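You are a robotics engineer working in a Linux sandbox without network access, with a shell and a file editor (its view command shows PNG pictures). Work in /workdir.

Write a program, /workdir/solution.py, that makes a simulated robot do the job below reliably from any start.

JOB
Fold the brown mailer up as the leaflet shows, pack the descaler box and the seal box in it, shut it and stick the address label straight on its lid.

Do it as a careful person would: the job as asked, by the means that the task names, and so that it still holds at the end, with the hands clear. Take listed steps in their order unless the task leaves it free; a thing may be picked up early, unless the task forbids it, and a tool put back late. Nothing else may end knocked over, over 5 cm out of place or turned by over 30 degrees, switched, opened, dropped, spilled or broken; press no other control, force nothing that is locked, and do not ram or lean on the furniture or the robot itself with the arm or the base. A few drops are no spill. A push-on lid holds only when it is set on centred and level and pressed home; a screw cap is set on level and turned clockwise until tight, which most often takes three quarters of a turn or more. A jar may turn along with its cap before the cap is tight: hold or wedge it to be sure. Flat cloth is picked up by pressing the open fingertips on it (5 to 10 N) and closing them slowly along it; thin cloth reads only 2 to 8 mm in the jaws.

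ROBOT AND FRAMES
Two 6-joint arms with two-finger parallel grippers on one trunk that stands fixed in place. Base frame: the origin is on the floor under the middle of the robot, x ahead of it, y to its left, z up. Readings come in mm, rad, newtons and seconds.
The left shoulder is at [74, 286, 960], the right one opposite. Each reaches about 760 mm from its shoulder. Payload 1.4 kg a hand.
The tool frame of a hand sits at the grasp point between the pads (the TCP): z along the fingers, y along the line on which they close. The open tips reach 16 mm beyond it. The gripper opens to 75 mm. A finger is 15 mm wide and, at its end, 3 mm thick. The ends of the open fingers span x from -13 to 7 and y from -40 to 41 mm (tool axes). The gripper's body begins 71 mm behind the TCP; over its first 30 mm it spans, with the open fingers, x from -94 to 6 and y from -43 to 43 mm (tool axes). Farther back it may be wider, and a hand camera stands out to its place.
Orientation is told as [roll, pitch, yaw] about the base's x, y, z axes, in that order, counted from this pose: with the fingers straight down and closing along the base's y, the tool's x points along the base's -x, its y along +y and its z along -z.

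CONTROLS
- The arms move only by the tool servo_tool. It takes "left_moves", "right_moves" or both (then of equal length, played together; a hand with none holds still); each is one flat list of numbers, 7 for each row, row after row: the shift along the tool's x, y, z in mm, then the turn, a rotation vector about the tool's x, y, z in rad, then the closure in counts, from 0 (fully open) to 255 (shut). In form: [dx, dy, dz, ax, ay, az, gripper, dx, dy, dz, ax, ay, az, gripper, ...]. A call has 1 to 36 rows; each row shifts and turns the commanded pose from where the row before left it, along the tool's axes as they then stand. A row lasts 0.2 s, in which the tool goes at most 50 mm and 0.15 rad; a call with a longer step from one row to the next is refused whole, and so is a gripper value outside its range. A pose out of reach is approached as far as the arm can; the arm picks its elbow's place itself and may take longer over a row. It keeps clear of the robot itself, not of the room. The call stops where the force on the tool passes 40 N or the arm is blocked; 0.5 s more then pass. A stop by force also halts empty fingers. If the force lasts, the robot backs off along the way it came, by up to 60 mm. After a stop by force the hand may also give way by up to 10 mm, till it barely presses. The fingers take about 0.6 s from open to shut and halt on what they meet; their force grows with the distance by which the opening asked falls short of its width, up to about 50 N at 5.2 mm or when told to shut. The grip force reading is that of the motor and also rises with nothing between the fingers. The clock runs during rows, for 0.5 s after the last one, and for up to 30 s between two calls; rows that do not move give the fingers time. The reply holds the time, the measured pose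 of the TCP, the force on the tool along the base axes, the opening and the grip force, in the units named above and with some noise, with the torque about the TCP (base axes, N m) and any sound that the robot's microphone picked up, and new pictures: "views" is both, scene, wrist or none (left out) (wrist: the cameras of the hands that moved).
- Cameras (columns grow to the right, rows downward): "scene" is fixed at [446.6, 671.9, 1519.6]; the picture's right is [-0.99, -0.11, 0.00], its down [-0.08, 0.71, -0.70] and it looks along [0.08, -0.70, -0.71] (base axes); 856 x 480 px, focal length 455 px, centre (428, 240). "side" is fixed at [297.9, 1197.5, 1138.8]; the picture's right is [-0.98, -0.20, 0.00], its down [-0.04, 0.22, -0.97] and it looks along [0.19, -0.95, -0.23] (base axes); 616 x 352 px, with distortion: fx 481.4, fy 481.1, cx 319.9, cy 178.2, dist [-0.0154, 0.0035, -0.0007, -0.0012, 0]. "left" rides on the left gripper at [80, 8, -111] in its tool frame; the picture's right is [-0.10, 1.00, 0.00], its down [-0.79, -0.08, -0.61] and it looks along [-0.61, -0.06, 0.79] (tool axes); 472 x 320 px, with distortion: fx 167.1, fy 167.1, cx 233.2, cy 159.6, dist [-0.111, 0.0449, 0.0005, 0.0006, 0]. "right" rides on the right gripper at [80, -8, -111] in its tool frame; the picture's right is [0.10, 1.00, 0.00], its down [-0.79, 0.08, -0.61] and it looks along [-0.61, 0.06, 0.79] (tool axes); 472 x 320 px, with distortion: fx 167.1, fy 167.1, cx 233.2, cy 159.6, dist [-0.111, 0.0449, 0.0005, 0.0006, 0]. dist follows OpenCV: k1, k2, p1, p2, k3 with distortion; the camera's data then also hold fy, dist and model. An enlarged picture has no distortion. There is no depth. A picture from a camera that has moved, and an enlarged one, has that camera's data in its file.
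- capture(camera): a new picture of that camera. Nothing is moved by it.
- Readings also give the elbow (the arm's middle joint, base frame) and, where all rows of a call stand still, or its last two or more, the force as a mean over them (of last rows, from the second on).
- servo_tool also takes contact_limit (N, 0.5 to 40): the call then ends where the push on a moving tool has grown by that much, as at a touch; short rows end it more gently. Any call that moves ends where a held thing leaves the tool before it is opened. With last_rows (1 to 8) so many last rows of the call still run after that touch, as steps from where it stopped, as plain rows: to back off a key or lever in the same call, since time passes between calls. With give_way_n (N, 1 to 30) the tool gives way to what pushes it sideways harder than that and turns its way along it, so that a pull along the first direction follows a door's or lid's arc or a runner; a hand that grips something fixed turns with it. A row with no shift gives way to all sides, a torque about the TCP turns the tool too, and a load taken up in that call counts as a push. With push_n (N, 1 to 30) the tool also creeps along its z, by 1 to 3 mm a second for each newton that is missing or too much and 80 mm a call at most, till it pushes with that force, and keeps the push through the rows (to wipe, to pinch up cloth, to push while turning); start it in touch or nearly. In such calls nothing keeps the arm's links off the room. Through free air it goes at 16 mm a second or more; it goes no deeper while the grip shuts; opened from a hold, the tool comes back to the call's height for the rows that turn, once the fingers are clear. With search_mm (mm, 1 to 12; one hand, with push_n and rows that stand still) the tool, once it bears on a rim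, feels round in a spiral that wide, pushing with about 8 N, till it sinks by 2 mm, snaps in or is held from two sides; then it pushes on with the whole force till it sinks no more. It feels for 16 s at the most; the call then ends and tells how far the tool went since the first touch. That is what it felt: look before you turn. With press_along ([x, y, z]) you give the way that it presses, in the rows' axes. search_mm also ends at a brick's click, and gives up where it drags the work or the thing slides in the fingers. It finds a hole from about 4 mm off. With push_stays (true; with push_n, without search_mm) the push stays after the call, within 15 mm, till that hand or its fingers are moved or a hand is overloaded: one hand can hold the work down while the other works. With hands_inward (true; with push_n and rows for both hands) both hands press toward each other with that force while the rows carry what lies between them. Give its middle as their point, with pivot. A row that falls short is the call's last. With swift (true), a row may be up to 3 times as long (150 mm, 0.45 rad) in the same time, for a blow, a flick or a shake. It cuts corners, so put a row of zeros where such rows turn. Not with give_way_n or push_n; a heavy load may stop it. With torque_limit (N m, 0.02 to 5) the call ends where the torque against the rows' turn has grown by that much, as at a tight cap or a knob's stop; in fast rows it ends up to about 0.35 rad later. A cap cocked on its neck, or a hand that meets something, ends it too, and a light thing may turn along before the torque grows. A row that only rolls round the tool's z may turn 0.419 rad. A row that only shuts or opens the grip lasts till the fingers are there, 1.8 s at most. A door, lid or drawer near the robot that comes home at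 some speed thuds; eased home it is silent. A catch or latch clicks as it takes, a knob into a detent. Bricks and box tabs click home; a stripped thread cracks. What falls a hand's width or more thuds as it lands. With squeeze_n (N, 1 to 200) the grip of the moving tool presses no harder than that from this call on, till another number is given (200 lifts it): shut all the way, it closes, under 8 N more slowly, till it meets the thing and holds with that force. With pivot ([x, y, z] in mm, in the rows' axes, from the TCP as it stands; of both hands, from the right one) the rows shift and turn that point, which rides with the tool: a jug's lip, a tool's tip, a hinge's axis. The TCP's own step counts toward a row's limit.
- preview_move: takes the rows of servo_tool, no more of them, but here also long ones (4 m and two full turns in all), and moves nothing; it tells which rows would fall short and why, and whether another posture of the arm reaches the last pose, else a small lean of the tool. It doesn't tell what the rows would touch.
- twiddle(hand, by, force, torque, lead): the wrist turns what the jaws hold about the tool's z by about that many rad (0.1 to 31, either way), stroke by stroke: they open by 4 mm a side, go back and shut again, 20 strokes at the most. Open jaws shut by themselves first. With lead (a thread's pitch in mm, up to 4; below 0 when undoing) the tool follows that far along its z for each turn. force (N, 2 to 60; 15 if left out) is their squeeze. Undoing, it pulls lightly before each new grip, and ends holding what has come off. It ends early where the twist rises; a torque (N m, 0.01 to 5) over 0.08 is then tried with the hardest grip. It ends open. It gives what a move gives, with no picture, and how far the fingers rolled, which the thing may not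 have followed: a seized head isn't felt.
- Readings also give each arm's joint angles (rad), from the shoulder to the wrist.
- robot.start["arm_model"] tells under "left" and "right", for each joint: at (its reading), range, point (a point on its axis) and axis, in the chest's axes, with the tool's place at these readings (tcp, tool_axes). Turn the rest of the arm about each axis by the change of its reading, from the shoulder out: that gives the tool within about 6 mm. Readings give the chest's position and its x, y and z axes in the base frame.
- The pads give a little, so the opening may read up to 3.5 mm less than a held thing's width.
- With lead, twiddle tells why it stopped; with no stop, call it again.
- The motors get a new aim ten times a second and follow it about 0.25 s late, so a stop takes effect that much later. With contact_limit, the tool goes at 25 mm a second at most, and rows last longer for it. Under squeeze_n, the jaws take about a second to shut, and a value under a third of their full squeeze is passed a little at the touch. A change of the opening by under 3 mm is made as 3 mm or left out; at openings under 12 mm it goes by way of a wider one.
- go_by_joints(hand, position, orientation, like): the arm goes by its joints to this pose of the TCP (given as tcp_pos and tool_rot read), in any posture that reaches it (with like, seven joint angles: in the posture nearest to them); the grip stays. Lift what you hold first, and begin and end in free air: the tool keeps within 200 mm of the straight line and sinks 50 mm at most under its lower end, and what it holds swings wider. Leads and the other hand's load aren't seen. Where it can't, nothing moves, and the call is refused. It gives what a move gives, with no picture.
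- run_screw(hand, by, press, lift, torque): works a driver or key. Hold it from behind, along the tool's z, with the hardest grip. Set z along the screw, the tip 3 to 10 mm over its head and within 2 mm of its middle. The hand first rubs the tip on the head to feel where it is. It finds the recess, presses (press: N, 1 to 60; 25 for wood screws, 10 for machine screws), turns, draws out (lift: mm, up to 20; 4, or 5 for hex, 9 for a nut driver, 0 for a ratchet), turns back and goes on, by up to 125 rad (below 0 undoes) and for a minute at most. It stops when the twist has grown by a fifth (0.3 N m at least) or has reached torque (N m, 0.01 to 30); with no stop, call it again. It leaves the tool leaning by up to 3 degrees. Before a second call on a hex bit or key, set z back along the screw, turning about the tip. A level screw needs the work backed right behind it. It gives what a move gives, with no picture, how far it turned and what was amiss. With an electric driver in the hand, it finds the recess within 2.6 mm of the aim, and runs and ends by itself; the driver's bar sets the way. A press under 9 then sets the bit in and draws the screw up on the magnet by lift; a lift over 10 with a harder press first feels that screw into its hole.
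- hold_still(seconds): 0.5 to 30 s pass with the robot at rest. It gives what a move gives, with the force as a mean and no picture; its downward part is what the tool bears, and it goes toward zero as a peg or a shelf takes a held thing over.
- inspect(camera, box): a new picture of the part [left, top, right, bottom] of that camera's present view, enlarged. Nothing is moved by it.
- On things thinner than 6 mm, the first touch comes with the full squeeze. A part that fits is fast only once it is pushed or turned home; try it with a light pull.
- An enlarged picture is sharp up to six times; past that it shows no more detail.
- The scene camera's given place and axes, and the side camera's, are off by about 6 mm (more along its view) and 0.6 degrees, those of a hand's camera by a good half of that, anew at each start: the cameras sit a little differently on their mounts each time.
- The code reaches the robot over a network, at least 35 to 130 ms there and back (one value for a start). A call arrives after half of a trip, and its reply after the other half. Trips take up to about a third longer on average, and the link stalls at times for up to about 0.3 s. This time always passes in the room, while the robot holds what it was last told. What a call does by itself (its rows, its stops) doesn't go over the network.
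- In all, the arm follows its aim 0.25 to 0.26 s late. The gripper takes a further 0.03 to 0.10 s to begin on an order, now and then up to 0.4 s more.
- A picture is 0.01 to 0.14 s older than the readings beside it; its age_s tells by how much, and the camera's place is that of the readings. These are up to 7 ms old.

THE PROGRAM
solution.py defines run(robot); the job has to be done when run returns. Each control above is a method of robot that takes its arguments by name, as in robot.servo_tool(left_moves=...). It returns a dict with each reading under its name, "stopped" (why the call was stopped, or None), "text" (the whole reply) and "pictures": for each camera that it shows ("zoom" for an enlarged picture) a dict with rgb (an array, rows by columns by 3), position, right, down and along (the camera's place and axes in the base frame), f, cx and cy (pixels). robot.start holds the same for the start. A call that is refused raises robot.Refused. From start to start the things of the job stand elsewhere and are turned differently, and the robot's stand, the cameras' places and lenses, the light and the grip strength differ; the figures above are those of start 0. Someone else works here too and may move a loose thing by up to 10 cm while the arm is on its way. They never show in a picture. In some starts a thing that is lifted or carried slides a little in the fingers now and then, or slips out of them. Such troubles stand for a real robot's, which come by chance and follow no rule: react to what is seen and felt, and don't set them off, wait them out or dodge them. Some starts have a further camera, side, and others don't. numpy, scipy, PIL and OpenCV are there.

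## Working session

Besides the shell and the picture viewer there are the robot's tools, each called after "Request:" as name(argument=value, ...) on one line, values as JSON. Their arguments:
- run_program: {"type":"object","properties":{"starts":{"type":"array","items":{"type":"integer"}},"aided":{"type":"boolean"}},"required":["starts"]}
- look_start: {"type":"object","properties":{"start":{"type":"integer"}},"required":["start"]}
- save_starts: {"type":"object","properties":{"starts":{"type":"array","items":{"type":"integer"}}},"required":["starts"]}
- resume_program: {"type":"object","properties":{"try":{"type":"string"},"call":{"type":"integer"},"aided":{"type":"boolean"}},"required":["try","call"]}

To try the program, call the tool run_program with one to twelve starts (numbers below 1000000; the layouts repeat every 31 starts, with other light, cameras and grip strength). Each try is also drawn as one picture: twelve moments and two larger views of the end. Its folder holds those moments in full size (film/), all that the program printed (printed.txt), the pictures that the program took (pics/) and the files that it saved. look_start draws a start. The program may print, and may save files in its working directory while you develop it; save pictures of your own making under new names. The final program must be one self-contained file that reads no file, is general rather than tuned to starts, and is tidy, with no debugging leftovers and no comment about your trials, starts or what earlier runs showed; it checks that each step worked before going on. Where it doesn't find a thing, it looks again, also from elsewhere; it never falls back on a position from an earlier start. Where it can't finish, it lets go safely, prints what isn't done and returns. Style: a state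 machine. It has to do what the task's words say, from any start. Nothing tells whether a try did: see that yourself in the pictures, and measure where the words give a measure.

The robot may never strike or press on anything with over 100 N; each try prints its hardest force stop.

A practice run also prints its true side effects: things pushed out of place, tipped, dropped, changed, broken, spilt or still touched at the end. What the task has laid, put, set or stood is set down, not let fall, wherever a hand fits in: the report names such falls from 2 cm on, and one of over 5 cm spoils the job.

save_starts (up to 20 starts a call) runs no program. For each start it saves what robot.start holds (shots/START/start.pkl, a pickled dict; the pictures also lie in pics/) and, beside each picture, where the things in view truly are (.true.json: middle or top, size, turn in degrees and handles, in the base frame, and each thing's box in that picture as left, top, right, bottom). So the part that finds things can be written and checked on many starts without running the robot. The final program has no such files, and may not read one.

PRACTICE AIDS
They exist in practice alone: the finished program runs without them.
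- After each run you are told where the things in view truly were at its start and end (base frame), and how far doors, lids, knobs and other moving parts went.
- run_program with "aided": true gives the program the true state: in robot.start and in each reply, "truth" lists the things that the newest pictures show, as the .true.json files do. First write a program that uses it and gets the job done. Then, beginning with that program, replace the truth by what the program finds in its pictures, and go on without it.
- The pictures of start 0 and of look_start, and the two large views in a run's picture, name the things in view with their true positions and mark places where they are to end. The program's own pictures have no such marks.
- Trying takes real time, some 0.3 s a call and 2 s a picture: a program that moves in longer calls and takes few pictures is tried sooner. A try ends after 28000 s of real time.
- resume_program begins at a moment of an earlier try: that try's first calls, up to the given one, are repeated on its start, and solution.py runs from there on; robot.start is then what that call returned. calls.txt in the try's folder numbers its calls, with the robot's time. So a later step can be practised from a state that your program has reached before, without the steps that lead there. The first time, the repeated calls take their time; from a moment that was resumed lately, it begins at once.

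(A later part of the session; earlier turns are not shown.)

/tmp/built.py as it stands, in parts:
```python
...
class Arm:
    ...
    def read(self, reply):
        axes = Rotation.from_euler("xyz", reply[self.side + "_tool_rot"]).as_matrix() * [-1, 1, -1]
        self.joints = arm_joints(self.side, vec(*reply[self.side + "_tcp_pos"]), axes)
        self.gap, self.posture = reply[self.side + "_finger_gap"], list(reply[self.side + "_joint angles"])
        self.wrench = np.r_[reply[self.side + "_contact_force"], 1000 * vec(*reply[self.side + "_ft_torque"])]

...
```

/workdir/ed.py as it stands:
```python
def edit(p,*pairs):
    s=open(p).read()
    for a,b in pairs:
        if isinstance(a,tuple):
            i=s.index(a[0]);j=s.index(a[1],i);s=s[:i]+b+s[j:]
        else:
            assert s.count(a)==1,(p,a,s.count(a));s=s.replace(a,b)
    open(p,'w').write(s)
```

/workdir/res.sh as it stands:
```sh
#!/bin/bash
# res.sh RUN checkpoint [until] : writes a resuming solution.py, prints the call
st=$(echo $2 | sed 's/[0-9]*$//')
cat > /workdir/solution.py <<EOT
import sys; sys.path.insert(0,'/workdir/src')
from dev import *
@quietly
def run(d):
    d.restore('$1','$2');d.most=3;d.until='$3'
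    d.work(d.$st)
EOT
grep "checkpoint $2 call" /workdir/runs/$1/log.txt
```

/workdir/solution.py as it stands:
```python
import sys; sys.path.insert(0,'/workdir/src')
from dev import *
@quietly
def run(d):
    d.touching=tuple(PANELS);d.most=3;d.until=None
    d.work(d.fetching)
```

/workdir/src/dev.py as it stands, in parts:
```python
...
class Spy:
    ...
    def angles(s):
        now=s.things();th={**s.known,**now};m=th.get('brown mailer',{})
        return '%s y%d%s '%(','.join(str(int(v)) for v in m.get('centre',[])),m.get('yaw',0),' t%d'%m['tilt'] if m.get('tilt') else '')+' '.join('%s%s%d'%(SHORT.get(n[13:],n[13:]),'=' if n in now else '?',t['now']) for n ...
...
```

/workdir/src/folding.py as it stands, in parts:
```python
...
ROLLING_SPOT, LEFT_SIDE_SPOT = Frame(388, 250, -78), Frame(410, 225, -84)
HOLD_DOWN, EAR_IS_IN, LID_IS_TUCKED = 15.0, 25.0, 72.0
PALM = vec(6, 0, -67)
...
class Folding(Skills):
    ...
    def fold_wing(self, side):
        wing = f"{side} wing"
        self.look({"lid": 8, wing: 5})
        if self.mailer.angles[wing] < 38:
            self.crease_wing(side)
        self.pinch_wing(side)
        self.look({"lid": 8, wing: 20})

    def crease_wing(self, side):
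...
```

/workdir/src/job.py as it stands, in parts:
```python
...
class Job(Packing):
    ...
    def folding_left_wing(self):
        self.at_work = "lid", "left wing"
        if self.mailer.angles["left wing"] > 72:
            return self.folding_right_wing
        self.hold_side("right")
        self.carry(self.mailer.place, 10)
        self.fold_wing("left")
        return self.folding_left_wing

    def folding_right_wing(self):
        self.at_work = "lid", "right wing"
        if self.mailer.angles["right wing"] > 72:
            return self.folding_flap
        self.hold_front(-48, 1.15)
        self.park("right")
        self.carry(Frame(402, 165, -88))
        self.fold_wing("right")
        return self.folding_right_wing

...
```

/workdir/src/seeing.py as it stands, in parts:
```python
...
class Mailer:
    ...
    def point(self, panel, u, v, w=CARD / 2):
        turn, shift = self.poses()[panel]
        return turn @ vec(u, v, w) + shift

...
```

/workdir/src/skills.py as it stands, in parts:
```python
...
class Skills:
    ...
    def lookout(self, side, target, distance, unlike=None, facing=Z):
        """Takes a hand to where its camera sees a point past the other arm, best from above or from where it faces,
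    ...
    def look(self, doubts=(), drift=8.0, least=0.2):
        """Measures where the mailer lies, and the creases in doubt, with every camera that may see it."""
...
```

```bash
cd /workdir && cat src/cameras.py src/geometry.py
```

```text
from arms import *
from mailer import *

# ---------------------------------------------------------------- cameras


class Camera:
    """A picture, with its colours multiplied by gains, and the place from which it was taken."""

    def __init__(self, picture, gains=np.ones(3)):
        self.image = np.minimum(picture["rgb"] * gains, 255 * gains.min()).astype(np.float32)
        self.position = vec(*picture["position"])
        u, _, vt = np.linalg.svd(np.array([picture["right"], picture["down"], picture["along"]], float).T)
        self.axes = u @ vt
        self.focal = vec(picture["f"], picture.get("fy", picture["f"]))
        self.centre = vec(picture["cx"], picture["cy"]) - 0.5
        self.lens = np.zeros(5) if picture.get("dist") is None else vec(*picture["dist"])

    def placed(self, position, axes):
        other = object.__new__(Camera)
        vars(other).update(vars(self), position=position, axes=axes)
        return other

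    def moved(self, change, pivot):
        turn = rotation(change[3:])
        return self.placed(pivot + turn @ (self.position - pivot) + change[:3], turn @ self.axes)

    def project(self, points):
        local = (points - self.position) @ self.axes
        depth = np.maximum(local[..., 2], 1e-3)
        x, y = local[..., 0] / depth, local[..., 1] / depth
        k1, k2, p1, p2, _ = self.lens
        r = np.minimum(x * x + y * y, 9)
        k = 1 + k1 * r + k2 * r * r
        return np.stack([x * k + 2 * p1 * x * y + p2 * (r + 2 * x * x),
                         y * k + p1 * (r + 2 * y * y) + 2 * p2 * x * y], -1) * self.focal + self.centre

    def shows(self, pixels, border=3):
        return ((pixels > border) & (pixels < vec(*self.image.shape[1::-1]) - 1 - border)).all(-1)

    def normals(self, points, ways):
        """Pixels of edge points, and the picture's direction to the right of the way along the edge."""
        pixels = self.project(points)
        normals = (self.project(points + 0.1 * ways) - pixels)[:, ::-1] * [-1, 1]
        return pixels, normals / (np.linalg.norm(normals, axis=1, keepdims=True) + 1e-9)

    def warmth(self):
        return self.image[..., 0] - self.image[..., 2]

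    def card(self):
        """How much each pixel looks like brown card: about 1 on card, 0 on the table and on dark things."""
        red, green, blue = cv2.GaussianBlur(self.image, (0, 0), 1).transpose(2, 0, 1)
        tint = (red - blue) / (red + green + blue + 30)
        browns = tint[(tint > 0.1) & (tint < 0.25)]
        level = np.percentile(browns, 70) if browns.size > 300 else 0.16
        return np.clip((tint - level + 0.1) / 0.05, 0, 1)

    def filled(self, image):
        """An image of this camera with its fine dark print closed over."""
        return cv2.morphologyEx(image, cv2.MORPH_CLOSE, np.ones((5, 5)))

    def blue(self):
        red, green, blue = self.image.transpose(2, 0, 1)
        return (self.filled((blue - (red + green) / 2) / (red + green + blue + 30)) - 0.025) / 0.09

    def yellow(self):
        red, green, blue = self.image.transpose(2, 0, 1)
        return (self.filled((np.minimum(red, green) - blue) / (red + green + blue + 30)) - 0.12) / 0.1

    def white(self):
        least = self.filled(self.image.min(2))
        return (least / np.percentile(least, 99.8) - 0.4) / 0.5

    def black(self):
        return np.clip((0.55 - self.image.max(2) / np.percentile(self.image.min(2), 99.8)) / 0.12, 0, 1)

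    def dark(self, grow=3):
        value = cv2.GaussianBlur(self.image.max(2), (0, 0), 1)
        return cv2.dilate(np.uint8(value < 0.42 * np.percentile(value, 85)), np.ones((2 * grow + 1,) * 2)) > 0


def colour_gains(name, picture):
    """The gains that take the cast out of a camera's colours: a hand's camera goes by its grey wrist, the scene camera by the table."""
    camera = Camera(picture)
    height, width = camera.image.shape[:2]
    if name in SIGN:
        colours, true = camera.image[int(0.8 * height):int(0.97 * height), int(0.45 * width):int(0.55 * width)], vec(1.02, 1, 0.96)
    else:
        pixels = camera.project(np.mgrid[340:640:10, -400:600:10, TABLE:TABLE + 1].reshape(3, -1).T)
        columns, rows = np.int32(pixels[camera.shows(pixels)]).T
        colours = sorted((colour for colour in cv2.blur(camera.image, (5, 5))[rows, columns] if colour.min() > 50), key=lambda c: c[0] / c[2])
        colours, true = np.array(colours[len(colours) // 10:len(colours) * 4 // 10]), vec(0.94, 1, 0.98)
    mean = colours.reshape(-1, 3).mean(0)
    return true * mean[1] / mean


def sample(image, pixels):
    return map_coordinates(image, [pixels[..., 1], pixels[..., 0]], order=1, mode="nearest")


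def find_edges(image, pixels, normals, reach):
    """Along each normal, the place where the image falls most steeply, and how steeply."""
    steps = np.arange(-reach - 2, reach + 2.01, 0.5)
    line = pixels[:, None] + steps[:, None] * normals[:, None]
    beside = (normals[:, ::-1] * [1, -1])[:, None]
    fall = -2 * gaussian_filter1d(sum(sample(image, line + k * beside) for k in (-1, 0, 1)) / 3, 1.6, axis=1, order=1)
    best, rows = 4 + np.argmax(fall[:, 4:-4], 1), np.arange(len(pixels))
    a, b, c = (fall[rows, best + k] for k in (-1, 0, 1))
    offsets = steps[best] + 0.5 * np.clip(0.5 * (a - c) / np.minimum(a - 2 * b + c, -1e-6), -1, 1)
    return pixels + offsets[:, None] * normals, b


def fit_camera(camera, image, points, ways, pivot, spread, reaches, hidden):
    """The change of the camera's pose that lays known edges on those in the image, its covariance, and the share found."""
    change = np.zeros(6)
    for reach in reaches:
        pixels, normals = camera.moved(change, pivot).normals(points, ways)
        seen = camera.shows(pixels) & (sample(hidden, pixels) == 0)
        if seen.sum() < 40:
            return None
        edges, fall = find_edges(image, pixels[seen], normals[seen], reach)
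        clear = fall > 0.3 * np.percentile(fall, 75)
        used, edges, normals = points[seen][clear], edges[clear], normals[seen][clear]

        def misfit(x):
            return np.r_[((camera.moved(x, pivot).project(used) - edges) * normals).sum(1), 0.3 * x / spread]

        fit = least_squares(misfit, change, loss="cauchy", f_scale=max(0.3, reach / 6), x_scale=spread)
        change = fit.x
    return change, 0.25 * np.linalg.inv(fit.jac.T @ fit.jac), (abs(fit.fun[:-6]) < 0.6).sum() / seen.sum()


def on_table(camera, image, left, far, size, step, height=TABLE):
    """The image as seen from above: rows run toward the robot from x = far, columns to its right from y = left."""
    rows, columns = np.mgrid[:size[0], :size[1]]
    pixels = camera.project(np.stack([far - rows * step, left - columns * step, np.full(size, height)], -1)).astype(np.float32)
    return cv2.remap(image, pixels[..., 0], pixels[..., 1], cv2.INTER_LINEAR)


def match_shape(camera, votes, shape, surround, height, region, step, yaws):
    """How well and where, on a level, polygons best cover the votes for them while their surround covers those against.
    The surround is a polygon, or a ring of that width; the region is the least and the greatest x and y."""
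    half = int((np.linalg.norm(np.vstack(shape), axis=1).max() + np.linalg.norm(np.atleast_2d(surround), axis=1).max()) / step)
    (near, right), (far, left) = np.array(region) + vec(-1, 1)[:, None] * half * step
    level = on_table(camera, votes, left, far, (int((far - near) / step), int((left - right) / step)), step, height)

    def drawn(polygons, yaw):
        canvas = np.zeros((2 * half + 1,) * 2, np.float32)
        for corners in polygons:
            cv2.fillPoly(canvas, [np.int32(np.round(half - (np.array(corners) @ about(Z, yaw)[:2, :2].T)[:, ::-1] / step))], 1)
        return canvas

    best = (-1, None)
    for yaw in yaws:
        inside = drawn(shape, yaw)
        around = drawn([surround], yaw) if np.ndim(surround) else cv2.dilate(inside, np.ones((2 * int(surround / step) + 1,) * 2))
        around *= 1 - inside
        _, score, _, (column, row) = cv2.minMaxLoc(cv2.matchTemplate(level, inside / inside.sum() - around / around.sum(), cv2.TM_CCORR))
        if score > best[0]:
            best = score, Frame(far - (row + half) * step, left - (column + half) * step, yaw, height)
    return best


def find_blank(camera):
    """Where the flat blank lies, and how well its shape matches (about 1 at best)."""
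    score, place = match_shape(camera, camera.card(), [corners for *_, corners in PANELS.values()], 20, TABLE,
                               ((100, -300), (800, 700)), 5.0, range(-180, 180, 3))
    points, ways = blank_outline()
    for reach in (5, 3, 2):
        pixels, normals = camera.normals(place(points), ways @ place.axes.T)
        edges, fall = find_edges(camera.warmth(), pixels, normals, reach)
        clear = camera.shows(pixels) & (fall > 0.3 * np.percentile(fall, 75))
        place = place.moved(*least_squares(lambda x: ((camera.project(place.moved(*x)(points)) - edges) * normals).sum(1)[clear],
                                           np.zeros(3), loss="soft_l1").x)
    return place, score


# ---------------------------------------------------------------- calibration against the flat blank

CAMERA_PLACE = {"left": vec(80.3, 7.8, -111.6), "right": vec(80.3, -7.8, -110.5)}
CAMERA_AXES = {side: np.array([[0.0973 * s, 0.9953, 0], [-0.7871, 0.0769 * s, -0.6121], [-0.6092, 0.0596 * s, 0.7908]]).T
               for side, s in SIGN.items()}
FINGER_INSIDE = [(3, 37.5, 14.5), (-4, 37.5, 15.1), (-13, 37.5, 7.1), (-22, 37.5, -5.2), (-33, 37.5, -23.2), (-44, 37.5, -39.6)]
FINGER_OUTSIDE = [(7, 54.0, -38), (7, 48.4, -25), (7, 43.4, -12), (7, 41.9, -3), (7, 40.5, 5), (7, 38.8, 13)]
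ERROR_SPREAD = vec(0.025, 0.015, 0.015, 0.04, 0.04, 0.04, 10, 2, 3, 0.008, 0.008, 0.6, 0.6, 0.8, 0.004, 0.004, 0.004)


def in_hand(camera, side, mount):
    """A hand's camera in the axes of its tool."""
    return camera.placed(CAMERA_PLACE[side], CAMERA_AXES[side]).moved(mount, TIP)


def joints_of_picture(arm, camera):
    axes = camera.axes @ CAMERA_AXES[arm.side].T
    return arm.bent(arm_joints(arm.side, camera.position - axes @ CAMERA_PLACE[arm.side], axes))


def true_camera(arm, camera, joints, errors):
    position, axes = arm.pose_at(joints, errors)
    local = in_hand(camera, arm.side, errors[11:])
    return camera.placed(position + axes @ local.position, axes @ local.axes)


def hand_mask(camera, gap):
    """The pixels that a hand hides from its own camera, which is given in the tool's axes."""
    mask = np.zeros(camera.image.shape[:2], np.uint8)
    parts = [[(x, y, z) for x in (-94, 8) for y in (-46, 46) for z in (-101, -62)],
             [(x, y, z) for x in (-72, -14) for y in (-30, 30) for z in (-135, -100)]]
    for s in (-1, 1):
        parts.append([(x, s * (gap / 2 + y), z) for x, z, thick in ((7, 16, 3), (-7, 16, 3), (7, -55, 27), (-60, -40, 20), (7, -75, 27))
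                      for y in (0, thick)])
    for part in parts:
        cv2.fillConvexPoly(mask, cv2.convexHull(np.int32(camera.project(np.array(part, float)).round())), 1)
    return cv2.dilate(mask, np.ones((7, 7)))


def fit_mount(side, camera):
    """How the camera sits on its hand, from the outline of the open fingers."""
    points, ways = [], []
    for line in map(np.array, (FINGER_INSIDE, FINGER_OUTSIDE)):
        for outline in (line[::-1], line * [1, -1, 1]):
            for a, b in zip(outline, outline[1:]):
                points += [a + (b - a) * t for t in (0.125, 0.375, 0.625, 0.875)]
                ways += [unit(b - a)] * 4
    fit = fit_camera(in_hand(camera, side, np.zeros(6)), -camera.image.mean(2), np.array(points), -np.array(ways), TIP,
                     vec(3, 3, 4, 0.006, 0.006, 0.006), (9, 6, 4, 2, 2), np.zeros(camera.image.shape[:2], np.uint8))
    return fit[0] if fit and fit[2] > 0.7 else None


def locate_camera(camera, place, hidden, pivot):
    """Where a hand's camera truly is, from the flat blank in its picture: that pose and its covariance."""
    points, ways = blank_outline()
    points, ways = place(points), ways @ place.axes.T
    card, hidden = cv2.GaussianBlur(camera.card(), (0, 0), 2), np.uint8(hidden | camera.dark())
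    best = (-np.inf, None)
    for pan in np.radians(np.arange(-9, 9.1, 1.5)):
        for tilt in np.radians(np.arange(-9, 9.1, 1.5)):
            trial = camera.placed(camera.position, camera.axes @ rotation([tilt, pan, 0]))
            pixels, normals = trial.normals(points, ways)
            seen = camera.shows(pixels) & (sample(hidden, pixels) == 0)
            score = (sample(card, pixels - 5 * normals) - sample(card, pixels + 5 * normals))[seen].sum()
            best = max(best, (score, trial), key=lambda pair: pair[0])
    fit = fit_camera(best[1], camera.warmth(), points, ways, pivot, vec(10, 10, 10, 0.05, 0.05, 0.05), (12, 8, 5, 3, 2), hidden)
    return (best[1].moved(fit[0], pivot), fit[1]) if fit and fit[2] > 0.6 else None


def fit_arms(hands, sightings, mounts, place):
    """Sets the arms' errors so that they explain the sightings, each a camera's pose in the blank's axes.
    Returns where the blank then lies, and what remains unexplained of each sighting in mm."""
    slack = np.diag(vec(0.5, 0.5, 0.5, 0.002, 0.002, 0.002) ** 2)
    weights = [np.linalg.inv(np.linalg.cholesky(covariance + slack)) for *_, covariance in sightings]
    expected = np.concatenate([np.r_[np.zeros(11), mounts[side]] for side in mounts] + [np.zeros(3)])
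    spread = np.r_[np.tile(ERROR_SPREAD, len(mounts)), 100, 100, 10]

    def misses(x):
        errors, blank = dict(zip(mounts, x[:-3].reshape(-1, 17))), place.moved(*x[-3:])
        for side, joints, pivot, seen, _ in sightings:
            model = true_camera(hands[side], seen, joints, errors[side])
            turn = blank.axes.T @ model.axes @ seen.axes.T
            shift = blank.local(model.position) + turn @ (pivot - seen.position) - pivot
            yield np.r_[blank.axes @ shift, blank.axes @ rotation_vector(turn)]

    start = np.concatenate([np.r_[hands[side].errors[:11], mounts[side]] for side in mounts] + [np.zeros(3)])
    x = least_squares(lambda x: np.concatenate([w @ miss for w, miss in zip(weights, misses(x))] + [(x - expected) / spread]),
                      start, x_scale=spread, loss="soft_l1", f_scale=2.5, ftol=1e-4).x
    for side, errors in zip(mounts, x[:-3].reshape(-1, 17)):
        hands[side].errors = errors
    return place.moved(*x[-3:]), np.array([np.linalg.norm(miss[:3]) for miss in misses(x)])
import re
from collections import Counter

import cv2
import numpy as np
from scipy.ndimage import gaussian_filter1d, map_coordinates
from scipy.optimize import least_squares
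from scipy.spatial.transform import Rotation

# ---------------------------------------------------------------- geometry (mm, N; degrees where named so)

TABLE = 740.0
X, Y, Z = np.eye(3)


def vec(*values):
    return np.array(values, float)


def unit(v):
    return np.asarray(v, float) / np.linalg.norm(v)


def rotation(vector):
    return cv2.Rodrigues(np.array(vector, float))[0]


def rotation_vector(matrix):
    return Rotation.from_matrix(matrix).as_rotvec()


def about(axis, degrees):
    return rotation(unit(axis) * np.radians(degrees))


def polar(degrees):
    return np.cos(np.radians(degrees)), np.sin(np.radians(degrees))


def angle_between(a, b):
    return np.degrees(np.arccos(np.clip(unit(a) @ unit(b), -1, 1)))


def wrap(degrees, period=360.0):
    return (degrees + period / 2) % period - period / 2


def tool_axes(fingers, flat_side):
    """Axes of a hand whose fingers point one way and whose flat (camera) side faces another."""
    z = unit(fingers)
    x = unit(flat_side - z * (z @ flat_side))
    return np.column_stack([x, np.cross(z, x), z])


class Frame:
    """A place on the table: an origin, turned about the vertical by yaw degrees."""

    def __init__(self, x, y, yaw, z=TABLE):
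        self.origin, self.yaw, self.axes = vec(x, y, z), float(yaw), about(Z, yaw)

    def __call__(self, *point):
        return self.origin + np.asarray(point if len(point) == 3 else point[0], float) @ self.axes.T

    def local(self, point):
        return (point - self.origin) @ self.axes

    def moved(self, dx, dy, turn):
        other = Frame(self.origin[0] + dx, self.origin[1] + dy, self.yaw + turn, self.origin[2])
        other.axes = about(Z, turn) @ self.axes
        return other

    def within(self, x, y, z=0.0, turn=0.0):
        """A level place that is given in this one's axes."""
        x, y, z = self(x, y, z)
        return Frame(x, y, self.yaw + turn, z)

    def raised(self, height, pivot=(0, 0, 0), turn=np.eye(3)):
        """This place lifted off the table, and tilted about one of its points by a turn in its own axes."""
        other = Frame(0, 0, self.yaw)
        other.origin, other.axes = self(pivot - turn @ pivot) + height * Z, self.axes @ turn
        return other


class Trouble(Exception):
    """A step did not go as it should."""
```

```bash
cd /workdir && cat > /tmp/e.py <<'EOF'
from ed import edit
edit('src/folding.py',
('''        self.look({"lid": 8, wing: 20})
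''','''        self.look({"lid": 8, wing: 15})
        if self.mailer.angles[wing] < WING_IS_IN:
            self.lookout(side, self.mailer.point("lid", 0, FLAP_HINGE), 260)
            self.look({"lid": 8, wing: 40})
'''),
('HOLD_DOWN, EAR_IS_IN, LID_IS_TUCKED = 15.0, 25.0, 72.0','HOLD_DOWN, EAR_IS_IN, WING_IS_IN, LID_IS_TUCKED = 15.0, 25.0, 72.0, 72.0'))
edit('src/job.py',('["left wing"] > 72','["left wing"] > WING_IS_IN'),('["right wing"] > 72','["right wing"] > WING_IS_IN'))
EOF
PYTHONPATH=. python3 /tmp/e.py && ./res.sh 117_start86 raising_back folding_left_ears
```

```text
checkpoint raising_back call 151
```

Request:
resume_program(try="117_start86", call=151, aided=true)

```text
start 86: the program ran to its end; ended at 613 s after 229 calls; force stops 0; side effects: sp box front is still touched; picture: runs/118_start86/film.png
truly, at the start (base frame, mm): brown mailer middle [321.0, 112.0, 741.0], turned -62.0 degrees; descaler box middle [506.0, -272.0, 762.0], turned 80.0 degrees; brown mailer inside top [324.0, 114.0, 743.0], turned -62.0 degrees; seal box middle [423.0, -257.0, 761.0], turned 80.0 degrees; address label middle [326.0, -239.0, 827.0], turned 80.0 degrees; label feeder middle [289.0, -232.0, 789.0], turned 80.0 degrees; brown mailer front wall middle [239.0, 68.0, 741.0], turned to 0.0 degrees (shut 90.0, open 0.0); brown mailer back wall middle [403.0, 156.0, 741.0], turned to -0.0 degrees (shut 90.0, open 0.0); brown mailer right outer wall middle [382.0, -3.0, 741.0], turned to 0.0 degrees (shut 90.0, open 0.0); brown mailer right front ear middle [297.0, -39.0, 741.0], turned to -0.0 degrees (shut 90.0, open 0.0); brown mailer right back ear middle [459.0, 47.0, 741.0], turned to 0.0 degrees (shut 90.0, open 0.0);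 brown mailer left outer wall middle [260.0, 227.0, 741.0], turned to 0.0 degrees (shut 90.0, open 0.0); brown mailer right wall top middle [398.0, -34.0, 741.0], turned to 0.0 degrees (shut 90.0, open 0.0); brown mailer left front ear middle [183.0, 177.0, 741.0], turned to -0.0 degrees (shut 90.0, open 0.0); brown mailer left back ear middle [345.0, 263.0, 741.0], turned to 0.0 degrees (shut 90.0, open 0.0); brown mailer left wall top middle [244.0, 258.0, 741.0], turned to 0.0 degrees (shut 90.0, open 0.0)
truly, at the end (base frame, mm): brown mailer middle [401.0, 248.0, 742.0], turned -78.0 degrees; descaler box middle [506.0, -272.0, 762.0], turned 80.0 degrees; brown mailer inside top [405.0, 249.0, 743.0], turned -78.0 degrees; seal box middle [423.0, -257.0, 761.0], turned 80.0 degrees; address label middle [326.0, -239.0, 827.0], turned 80.0 degrees; brown mailer right wall top middle [421.0, 155.0, 805.0], turned to 81.2 degrees (shut 90.0, open 0.0); brown mailer right inner wall middle [421.0, 158.0, 775.0], turned to 98.0 degrees (shut 90.0, open 0.0); brown mailer right outer wall middle [422.0, 152.0, 773.0], turned to 89.6 degrees (shut 90.0, open 0.0); brown mailer right back ear middle [454.0, 162.0, 771.0], turned to 89.6 degrees (shut 90.0, open 0.0); brown mailer left front ear middle [314.0, 354.0, 772.0], turned to -1.0 degrees (shut 90.0, open 0.0); brown mailer front wall middle [341.0, 235.0, 773.0], turned to 90.3 degrees (shut 90.0, open 0.0); brown mailer right front ear middle [388.0, 148.0, 772.0], turned to 89.6 degrees (shut 90.0, open 0.0); brown mailer right lid wing middle [485.0, 153.0, 865.0], turned to 0.0 degrees (shut 90.0, open 0.0); brown mailer left outer wall middle [373.0, 375.0, 742.0], turned to 0.5 degrees (shut 90.0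, open 0.0); brown mailer lid middle [461.0, 261.0, 864.0], turned to -0.9 degrees (shut 90.0, open 0.0); brown mailer back wall middle [461.0, 261.0, 773.0], turned to 90.4 degrees (shut 90.0, open 0.0)
truly, parts that move: brown mailer front wall turns from 90 (shut) to 0 (open) degrees: 0 at the start, 0 to 136.8 on the way, 90.3 at the end; brown mailer back wall turns from 90 (shut) to 0 (open) degrees: -0 at the start, -0 to 162 on the way, 90.4 at the end; brown mailer right outer wall turns from 90 (shut) to 0 (open) degrees: 0 at the start, 0 to 90.4 on the way, 89.6 at the end; brown mailer right front ear turns from 90 (shut) to 0 (open) degrees: -0 at the start, -4 to 154.3 on the way, 89.6 at the end; brown mailer right back ear turns from 90 (shut) to 0 (open) degrees: 0 at the start, -74.8 to 150.6 on the way, 89.6 at the end; brown mailer left outer wall turns from 90 (shut) to 0 (open) degrees: 0 at the start, 0 to 4.5 on the way, 0.5 at the end; brown mailer right wall top turns from 90 (shut) to 0 (open) degrees: 0 at the start, 0 to 99.1 on the way, 81.2 at the end; brown mailer left front ear turns from 90 (shut) to 0 (open) degrees: -0 at the start, -4 to 1.5 on the way, -1 at the end
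reached
folding_left_ears
```

```bash
cd /workdir && grep -E 'MARK|TROUBLE|push 1|stood|roll|seen' runs/118_start86/log.txt | cut -c1-230 | sed -E 's/ (l|r)(b|f)e[=?]-?[0-9]+//g'
```

```text
#151 MARK raising_back t278 | 409,242,741 y9 
#168   seen q0.85 [404.2 247.4] 10.2 flap=-0 lid=12 back=0 | 409,243,741 y9 LID=11
#176 push 100 |l e-3,2,-2 F0,-7,-1 o19 | 409,243,741 y9 B=96 LID=16 TF?1
#177 push 120 |l e-1,0,-5 F-0,-7,-3 o18 | 409,243,741 y9 B=120 LID=-17
#178 push 133 |l e-1,4,-5 F-0,-8,-5 o20 | 409,243,741 y9 B=131 LID=-31 TF=-1
#179 push 141 |l e0,7,-3 F-0,-10,-7 o26 | 409,243,741 y9 B=136 LID=-37 TF=-2
#194   seen q0.81 [404.2 228.9] 9.5 back=95 lid=-3 flap=1 | 409,226,741 y9 B=94 LID=-2 TF=-1
#194 MARK raising_back t351 | 409,226,741 y9 B=94 LID=-2 TF=-1
#194 MARK raising_front t351 | 409,226,741 y9 B=94 LID=-2 TF=-1
#209   seen q0.76 [402.7 310.2] 9.0 front=8 back=89 lid=2 | 408,307,744 y8 t2 B=93 LT=1 TF=1
#232   seen q0.83 [397.3 317.8] 4.5 front=43 | 403,315,741 y4 B=91 F=41 LT?1 TF?1
#238 push 110 |r e-3,2,-1 F0,4,-1 o25 | 403,315,741 y4 B=91 F=113 LT?1 TF?1
#239 push 128 |r e-3,1,-2 F0,4,-3 o15 | 403,315,741 y4 B=91 F=131 LT?1 TF?1
#240 push 138 |r e-3,-2,1 F1,6,-6 o28 | 403,315,741 y4 B=91 F=136 LT?1 TF?1
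#246   seen q0.88 [397.4 318.1] 4.5 front=76 back=90 lid=1 | 403,315,741 y4 B=91 F=72 LT?1 TF=1
#246 MARK raising_front t432 | 403,315,741 y4 B=91 F=72 LT?1 TF=1
#247 MARK folding_right_ears t439 | 403,315,741 y4 B=91 F=72 LT?1 TF=1
#262   seen q0.92 [383.  284.3] -85.8 back=90 lid=1 | 388,282,742 y-86 B=90 F=90 LI=1 LT=1 TF?1
#288 MARK raising_right_side t501 | 388,282,742 y-86 B=81 F=90 LI?1 LT=1 TF?1
#295   seen q0.76 [397.3 336.1] -86.2 back=84 lid=1 | 403,333,742 y-87 B=84 F=91 LI=1 LT=1 TF?1
#327   seen q0.76 [392.8 251.9] -77.8 ro=44 rr=8 back=83 | 398,247,742 y-78 B=83 F=90 LI?1 LT=1 RI=13 RO=43 RT=6 TF?1
#327 MARK raising_right_side t547 | 398,247,742 y-78 B=83 F=90 LI?1 LT=1 RI=13 RO=43 RT=6 TF?1
#327 MARK rolling_right_side t547 | 398,247,742 y-78 B=83 F=90 LI?1 LT=1 RI=13 RO=43 RT=6 TF?1
checkpoint rolling_right_side call 327
#338 stood |r e2,3,-2 F0,-2,-1 o24 g2.3 | 399,246,742 y-79 t1 B=92 F=91 LI?1 LT=1 RI=13 RO=42 RT=6 TF?1
#344   seen q0.66 [392.9 250.1] -78.2 ro=43 | 399,246,742 y-79 B?90 F=90 LI?1 LT=1 RI=13 RO=42 RT=6 TF?1
#349 roll [182.  80.] |r e6,2,-1 F-1,0,-1 o4 | 399,246,742 y-79 B=90 F=90 LI?1 LT=1 RI=13 RO=42 RT=6 TF?1
#350 roll (180, 88) |r e-2,1,-4 F1,-1,1 o4 | 399,246,742 y-79 B=90 F=90 LI?1 LT=1 RI=13 RO=42 RT=6 TF?1
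#351 roll (150, 105) |r e-2,-1,-0 F1,-1,1 o6 | 399,246,742 y-79 B=90 F=90 LI?1 LT=1 RI=13 RO=59 RT=7 TF?1
#352 roll (105, 120) |r e-2,1,8 F-1,-0,-0 o4 | 399,246,742 y-79 B=90 F=90 LI?1 LT=1 RI=16 RO=79 RT=8 TF?1
#353 roll (63, 108) |r e3,-2,-3 F-3,1,-2 o10 | 399,246,741 y-79 B?90 F=90 LI?1 LT=1 RI=31 RO=90 RT=18 TF?1
#354 roll (45, 85) |r e4,-3,-7 F-2,0,-3 o18 | 399,246,741 y-79 B=90 F=90 LI?1 LT?1 RI=36 RO=90 RT=50 TF?1
#355 roll (42, 64) |r e3,-3,-4 F-1,0,-2 o12 | 399,246,741 y-78 B=90 F=90 LI?1 LT?1 RI=36 RO=90 RT=68 TF?1
#356 roll (48, 40) |r e4,-2,1 F-2,1,-3 o8 g50.2 | 399,246,741 y-78 B=90 F=90 LI?1 LT=1 RI=34 RO=90 RT=92 TF?1
#357 roll (54, 20) |r e2,2,6 F-2,2,-3 o13 | 400,247,741 y-78 B=90 F=90 LI?1 LT=1 RI=42 RO=90 RT=98 TF?1
#358 roll (56, 8) |r e2,3,7 F-1,1,-4 o17 | 400,247,741 y-78 B=90 F=90 LI?1 LT=1 RI=48 RO=90 RT=99 TF?1
#380   seen q0.65 [396.3 250.1] -77.0 lid=0 ro=89 | 401,248,742 y-78 B=90 F=90 LI?1 LT?1 RI=98 RO=89 RT=81 TF?1
#380 MARK folding_left_ears t613 | 401,248,742 y-78 B=90 F=90 LI?1 LT?1 RI=98 RO=89 RT=81 TF?1
```

```bash
cd /workdir && python3 build.py /tmp/built.py && python3 - <<'EOF'
import ast,re
src=open('/tmp/built.py').read();t=ast.parse(src)
names={}
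for n in ast.walk(t):
    if isinstance(n,(ast.FunctionDef,ast.ClassDef)): names[n.name]=n.lineno
for n in t.body:
    if isinstance(n,ast.Assign):
        for x in ast.walk(n):
            if isinstance(x,ast.Name) and isinstance(x.ctx,ast.Store): names[x.id]=n.lineno
for k,l in names.items():
    if len(re.findall(r'\b'+k+r'\b',src))<2: print('unused',k,l)
for f in ast.walk(t):
    if isinstance(f,ast.FunctionDef):
        st={};ld=set()
        for x in ast.walk(f):
            if isinstance(x,ast.Name):
                if isinstance(x.ctx,ast.Store): st[x.id]=x.lineno
                else: ld.add(x.id)
        for a in f.args.args:
            if a.arg!='self': st[a.arg]=f.lineno
        for k,l in st.items():
            if k not in ld and k!='_': print('local unused',f.name,k,l)
L=[len(l) for l in src.split('\n')]
print(sum(l>120 for l in L),sum(l>140 for l in L),sum(l>160 for l in L),max(L))
print([i for i,l in enumerate(L,1) if l>150])
EOF
python3 -m pyflakes /tmp/built.py 2>&1 | head; which black ruff yapf autopep8
```

```text
2601 lines
unused __call__ 66
unused __getitem__ 330
local unused changed names 875
local unused faces finely 888
local unused changed names 912
local unused holding share 1848
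132 24 3 175
[441, 1377, 1482, 1787, 1830, 1920, 2227, 2230]
python3.13: No module named pyflakeswhich: no black in (/usr/local/sbin:/usr/local/bin:/usr/sbin:/usr/bin:/sbin:/bin)
which: no ruff in (/usr/local/sbin:/usr/local/bin:/usr/sbin:/usr/bin:/sbin:/bin)
which: no yapf in (/usr/local/sbin:/usr/local/bin:/usr/sbin:/usr/bin:/sbin:/bin)
which: no autopep8 in (/usr/local/sbin:/usr/local/bin:/usr/sbin:/usr/bin:/sbin:/bin)
```

```bash
cd /workdir && awk 'length>140 {print FILENAME":"FNR": "$0}' src/{geometry,arms,mailer,cameras,seeing,skills,folding,packing,job}.py | grep -v 'self.note\|self.show'
```

```text
src/arms.py:351:         self.move(speed=80, dwell=dwell, **{side: self[side].goal.but(point=self[side].point(self[side].goal.at), force=force) for side, force in forces.items()})
src/cameras.py:91:         colours = sorted((colour for colour in cv2.blur(camera.image, (5, 5))[rows, columns] if colour.min() > 50), key=lambda c: c[0] / c[2])
src/seeing.py:80:         return view.camera.card(), view.camera.warmth(), view.hidden | view.camera.dark(2) | (cv2.dilate(view.camera.blue(), np.ones((9, 9))) > 0.6)
src/skills.py:109:         """Takes a hand through free air by its joints; where no way is clear, by way of a place high above either end or of its place of rest."""
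src/skills.py:135:         views = [self.eyes.scene_view(self.mailer.place(0, 30, 0), 300)] + [self.eyes.hand_view(side) for side in SIGN if not self.parked(side)]
src/skills.py:270:             axes = rotation(vec(dice.uniform(-0.9, 0.9), dice.uniform(-0.8, 0.3), 0)) @ about(Z, dice.uniform(-150, 150)) @ tool_axes(-Z, -X)
src/skills.py:329:         eyes.scene_error = np.r_[true.position - given.position, rotation_vector(true.axes @ scene.camera.axes.T @ rotation(eyes.scene_error[0][3:]))], given.position
src/folding.py:10: EAR_STROKES = {  # how far back a right ear may stand and where it is touched; at each knot, the fingers' lean and where their flat side faces
src/folding.py:106:             return Goal(place(0, HALF_DEPTH + radius * along, radius * up), place.axes @ about(Z, askew) @ leaning(0, -lean, -U), force=place.axes @ force)
src/folding.py:395:         hands.move(speed=40, dwell=2, **{side: drawn.shifted(-3 * SIGN[side] * place.axes[:, 0], gap=0, force=place.axes @ vec(0, -1.5, -1.5))})
src/folding.py:435:             hands.move(speed=40, dwell=1, options={"squeeze_n": 30}, **{side: self.straddling(side, (inner, 8), (99, 8 + (99 - inner) / 20), (-1, -1))})
src/folding.py:445:         """A pinch at the wall's foot brings the tabs over their slots; they sink when the fingers only guide it and the palm presses the rim."""
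src/folding.py:484:         hands.move(speed=80, **{side: [holding(self.mailer.folded(state), share).but(force=(0, 0, 0)) for state, share in ((half, 0.8), (rest, 0.6))]})
src/folding.py:516:             goal = self.pushing(wing, (s * (WING_HINGE + radius), 207), lid @ tool_axes(-s * U - 0.58 * V, s * U), angle, gap, off, lid[:, 2])
src/folding.py:517:             return goal.but(force=np.interp(angle, (start, 110, 125, most), (0, 1.2, 1.2, 0.4)) * np.linalg.norm(goal.force) * -s * lid[:, 0])
src/folding.py:578:             return Goal(state.point("lid", 34, FLAP_HINGE - 52, 0), axes, gap, TIP + vec(7, gap / 2 * np.sign(axes[:, 1] @ place.axes[:, 1]), 0), -force * Z)
src/packing.py:55:             score, guess = thing.search(self.lookout("right", vec(*spot, height), 370), spot + vec(-1, 1)[:, None] * (280, 230), height, stand)
src/packing.py:67:         place = min((label.place, label.place.moved(0, 0, 180)), key=lambda place: sample(camera.image.min(2), camera.project(place(barcode))).mean())
src/packing.py:118:             if (min(block.gaps(rims).min() for block in blocks) > 2 and there.place.origin[0] > min(TABLE_IS_SURE, carton.place.origin[0] - 10)
src/packing.py:264:         goals = [self.holding_label(place, way, 0, along, rise + more) for along, more in ((-8, 80), (-8, 55), (-8, 36), (-15, 12), (-19, 0))]
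src/packing.py:278:                 taken = max((min(12, self.room(side, sum(self.peeling(label.place, way), []), self.fixtures)) - abs(way[0] - 20) / 8 - way[1] / 6, way)
src/packing.py:281:                     laid = max((min(12, self.room(side, sum(self.laying(self.label_spot(turn), way), []), box + self.fixtures)) - abs(way[0] - 30) / 8 - way[1] / 6, way, turn)
src/packing.py:282:                                for way in ((bend, twist, askew, flat) for bend in (22, 30, 40, 50) for twist in twists) for turn in (0, 180))
src/packing.py:366:                        for lean in (0, 15, 30, 45) for bearing in range(0, 360, 30) for facing in (0, 90, 180, 270)), key=lambda pair: pair[0])
```

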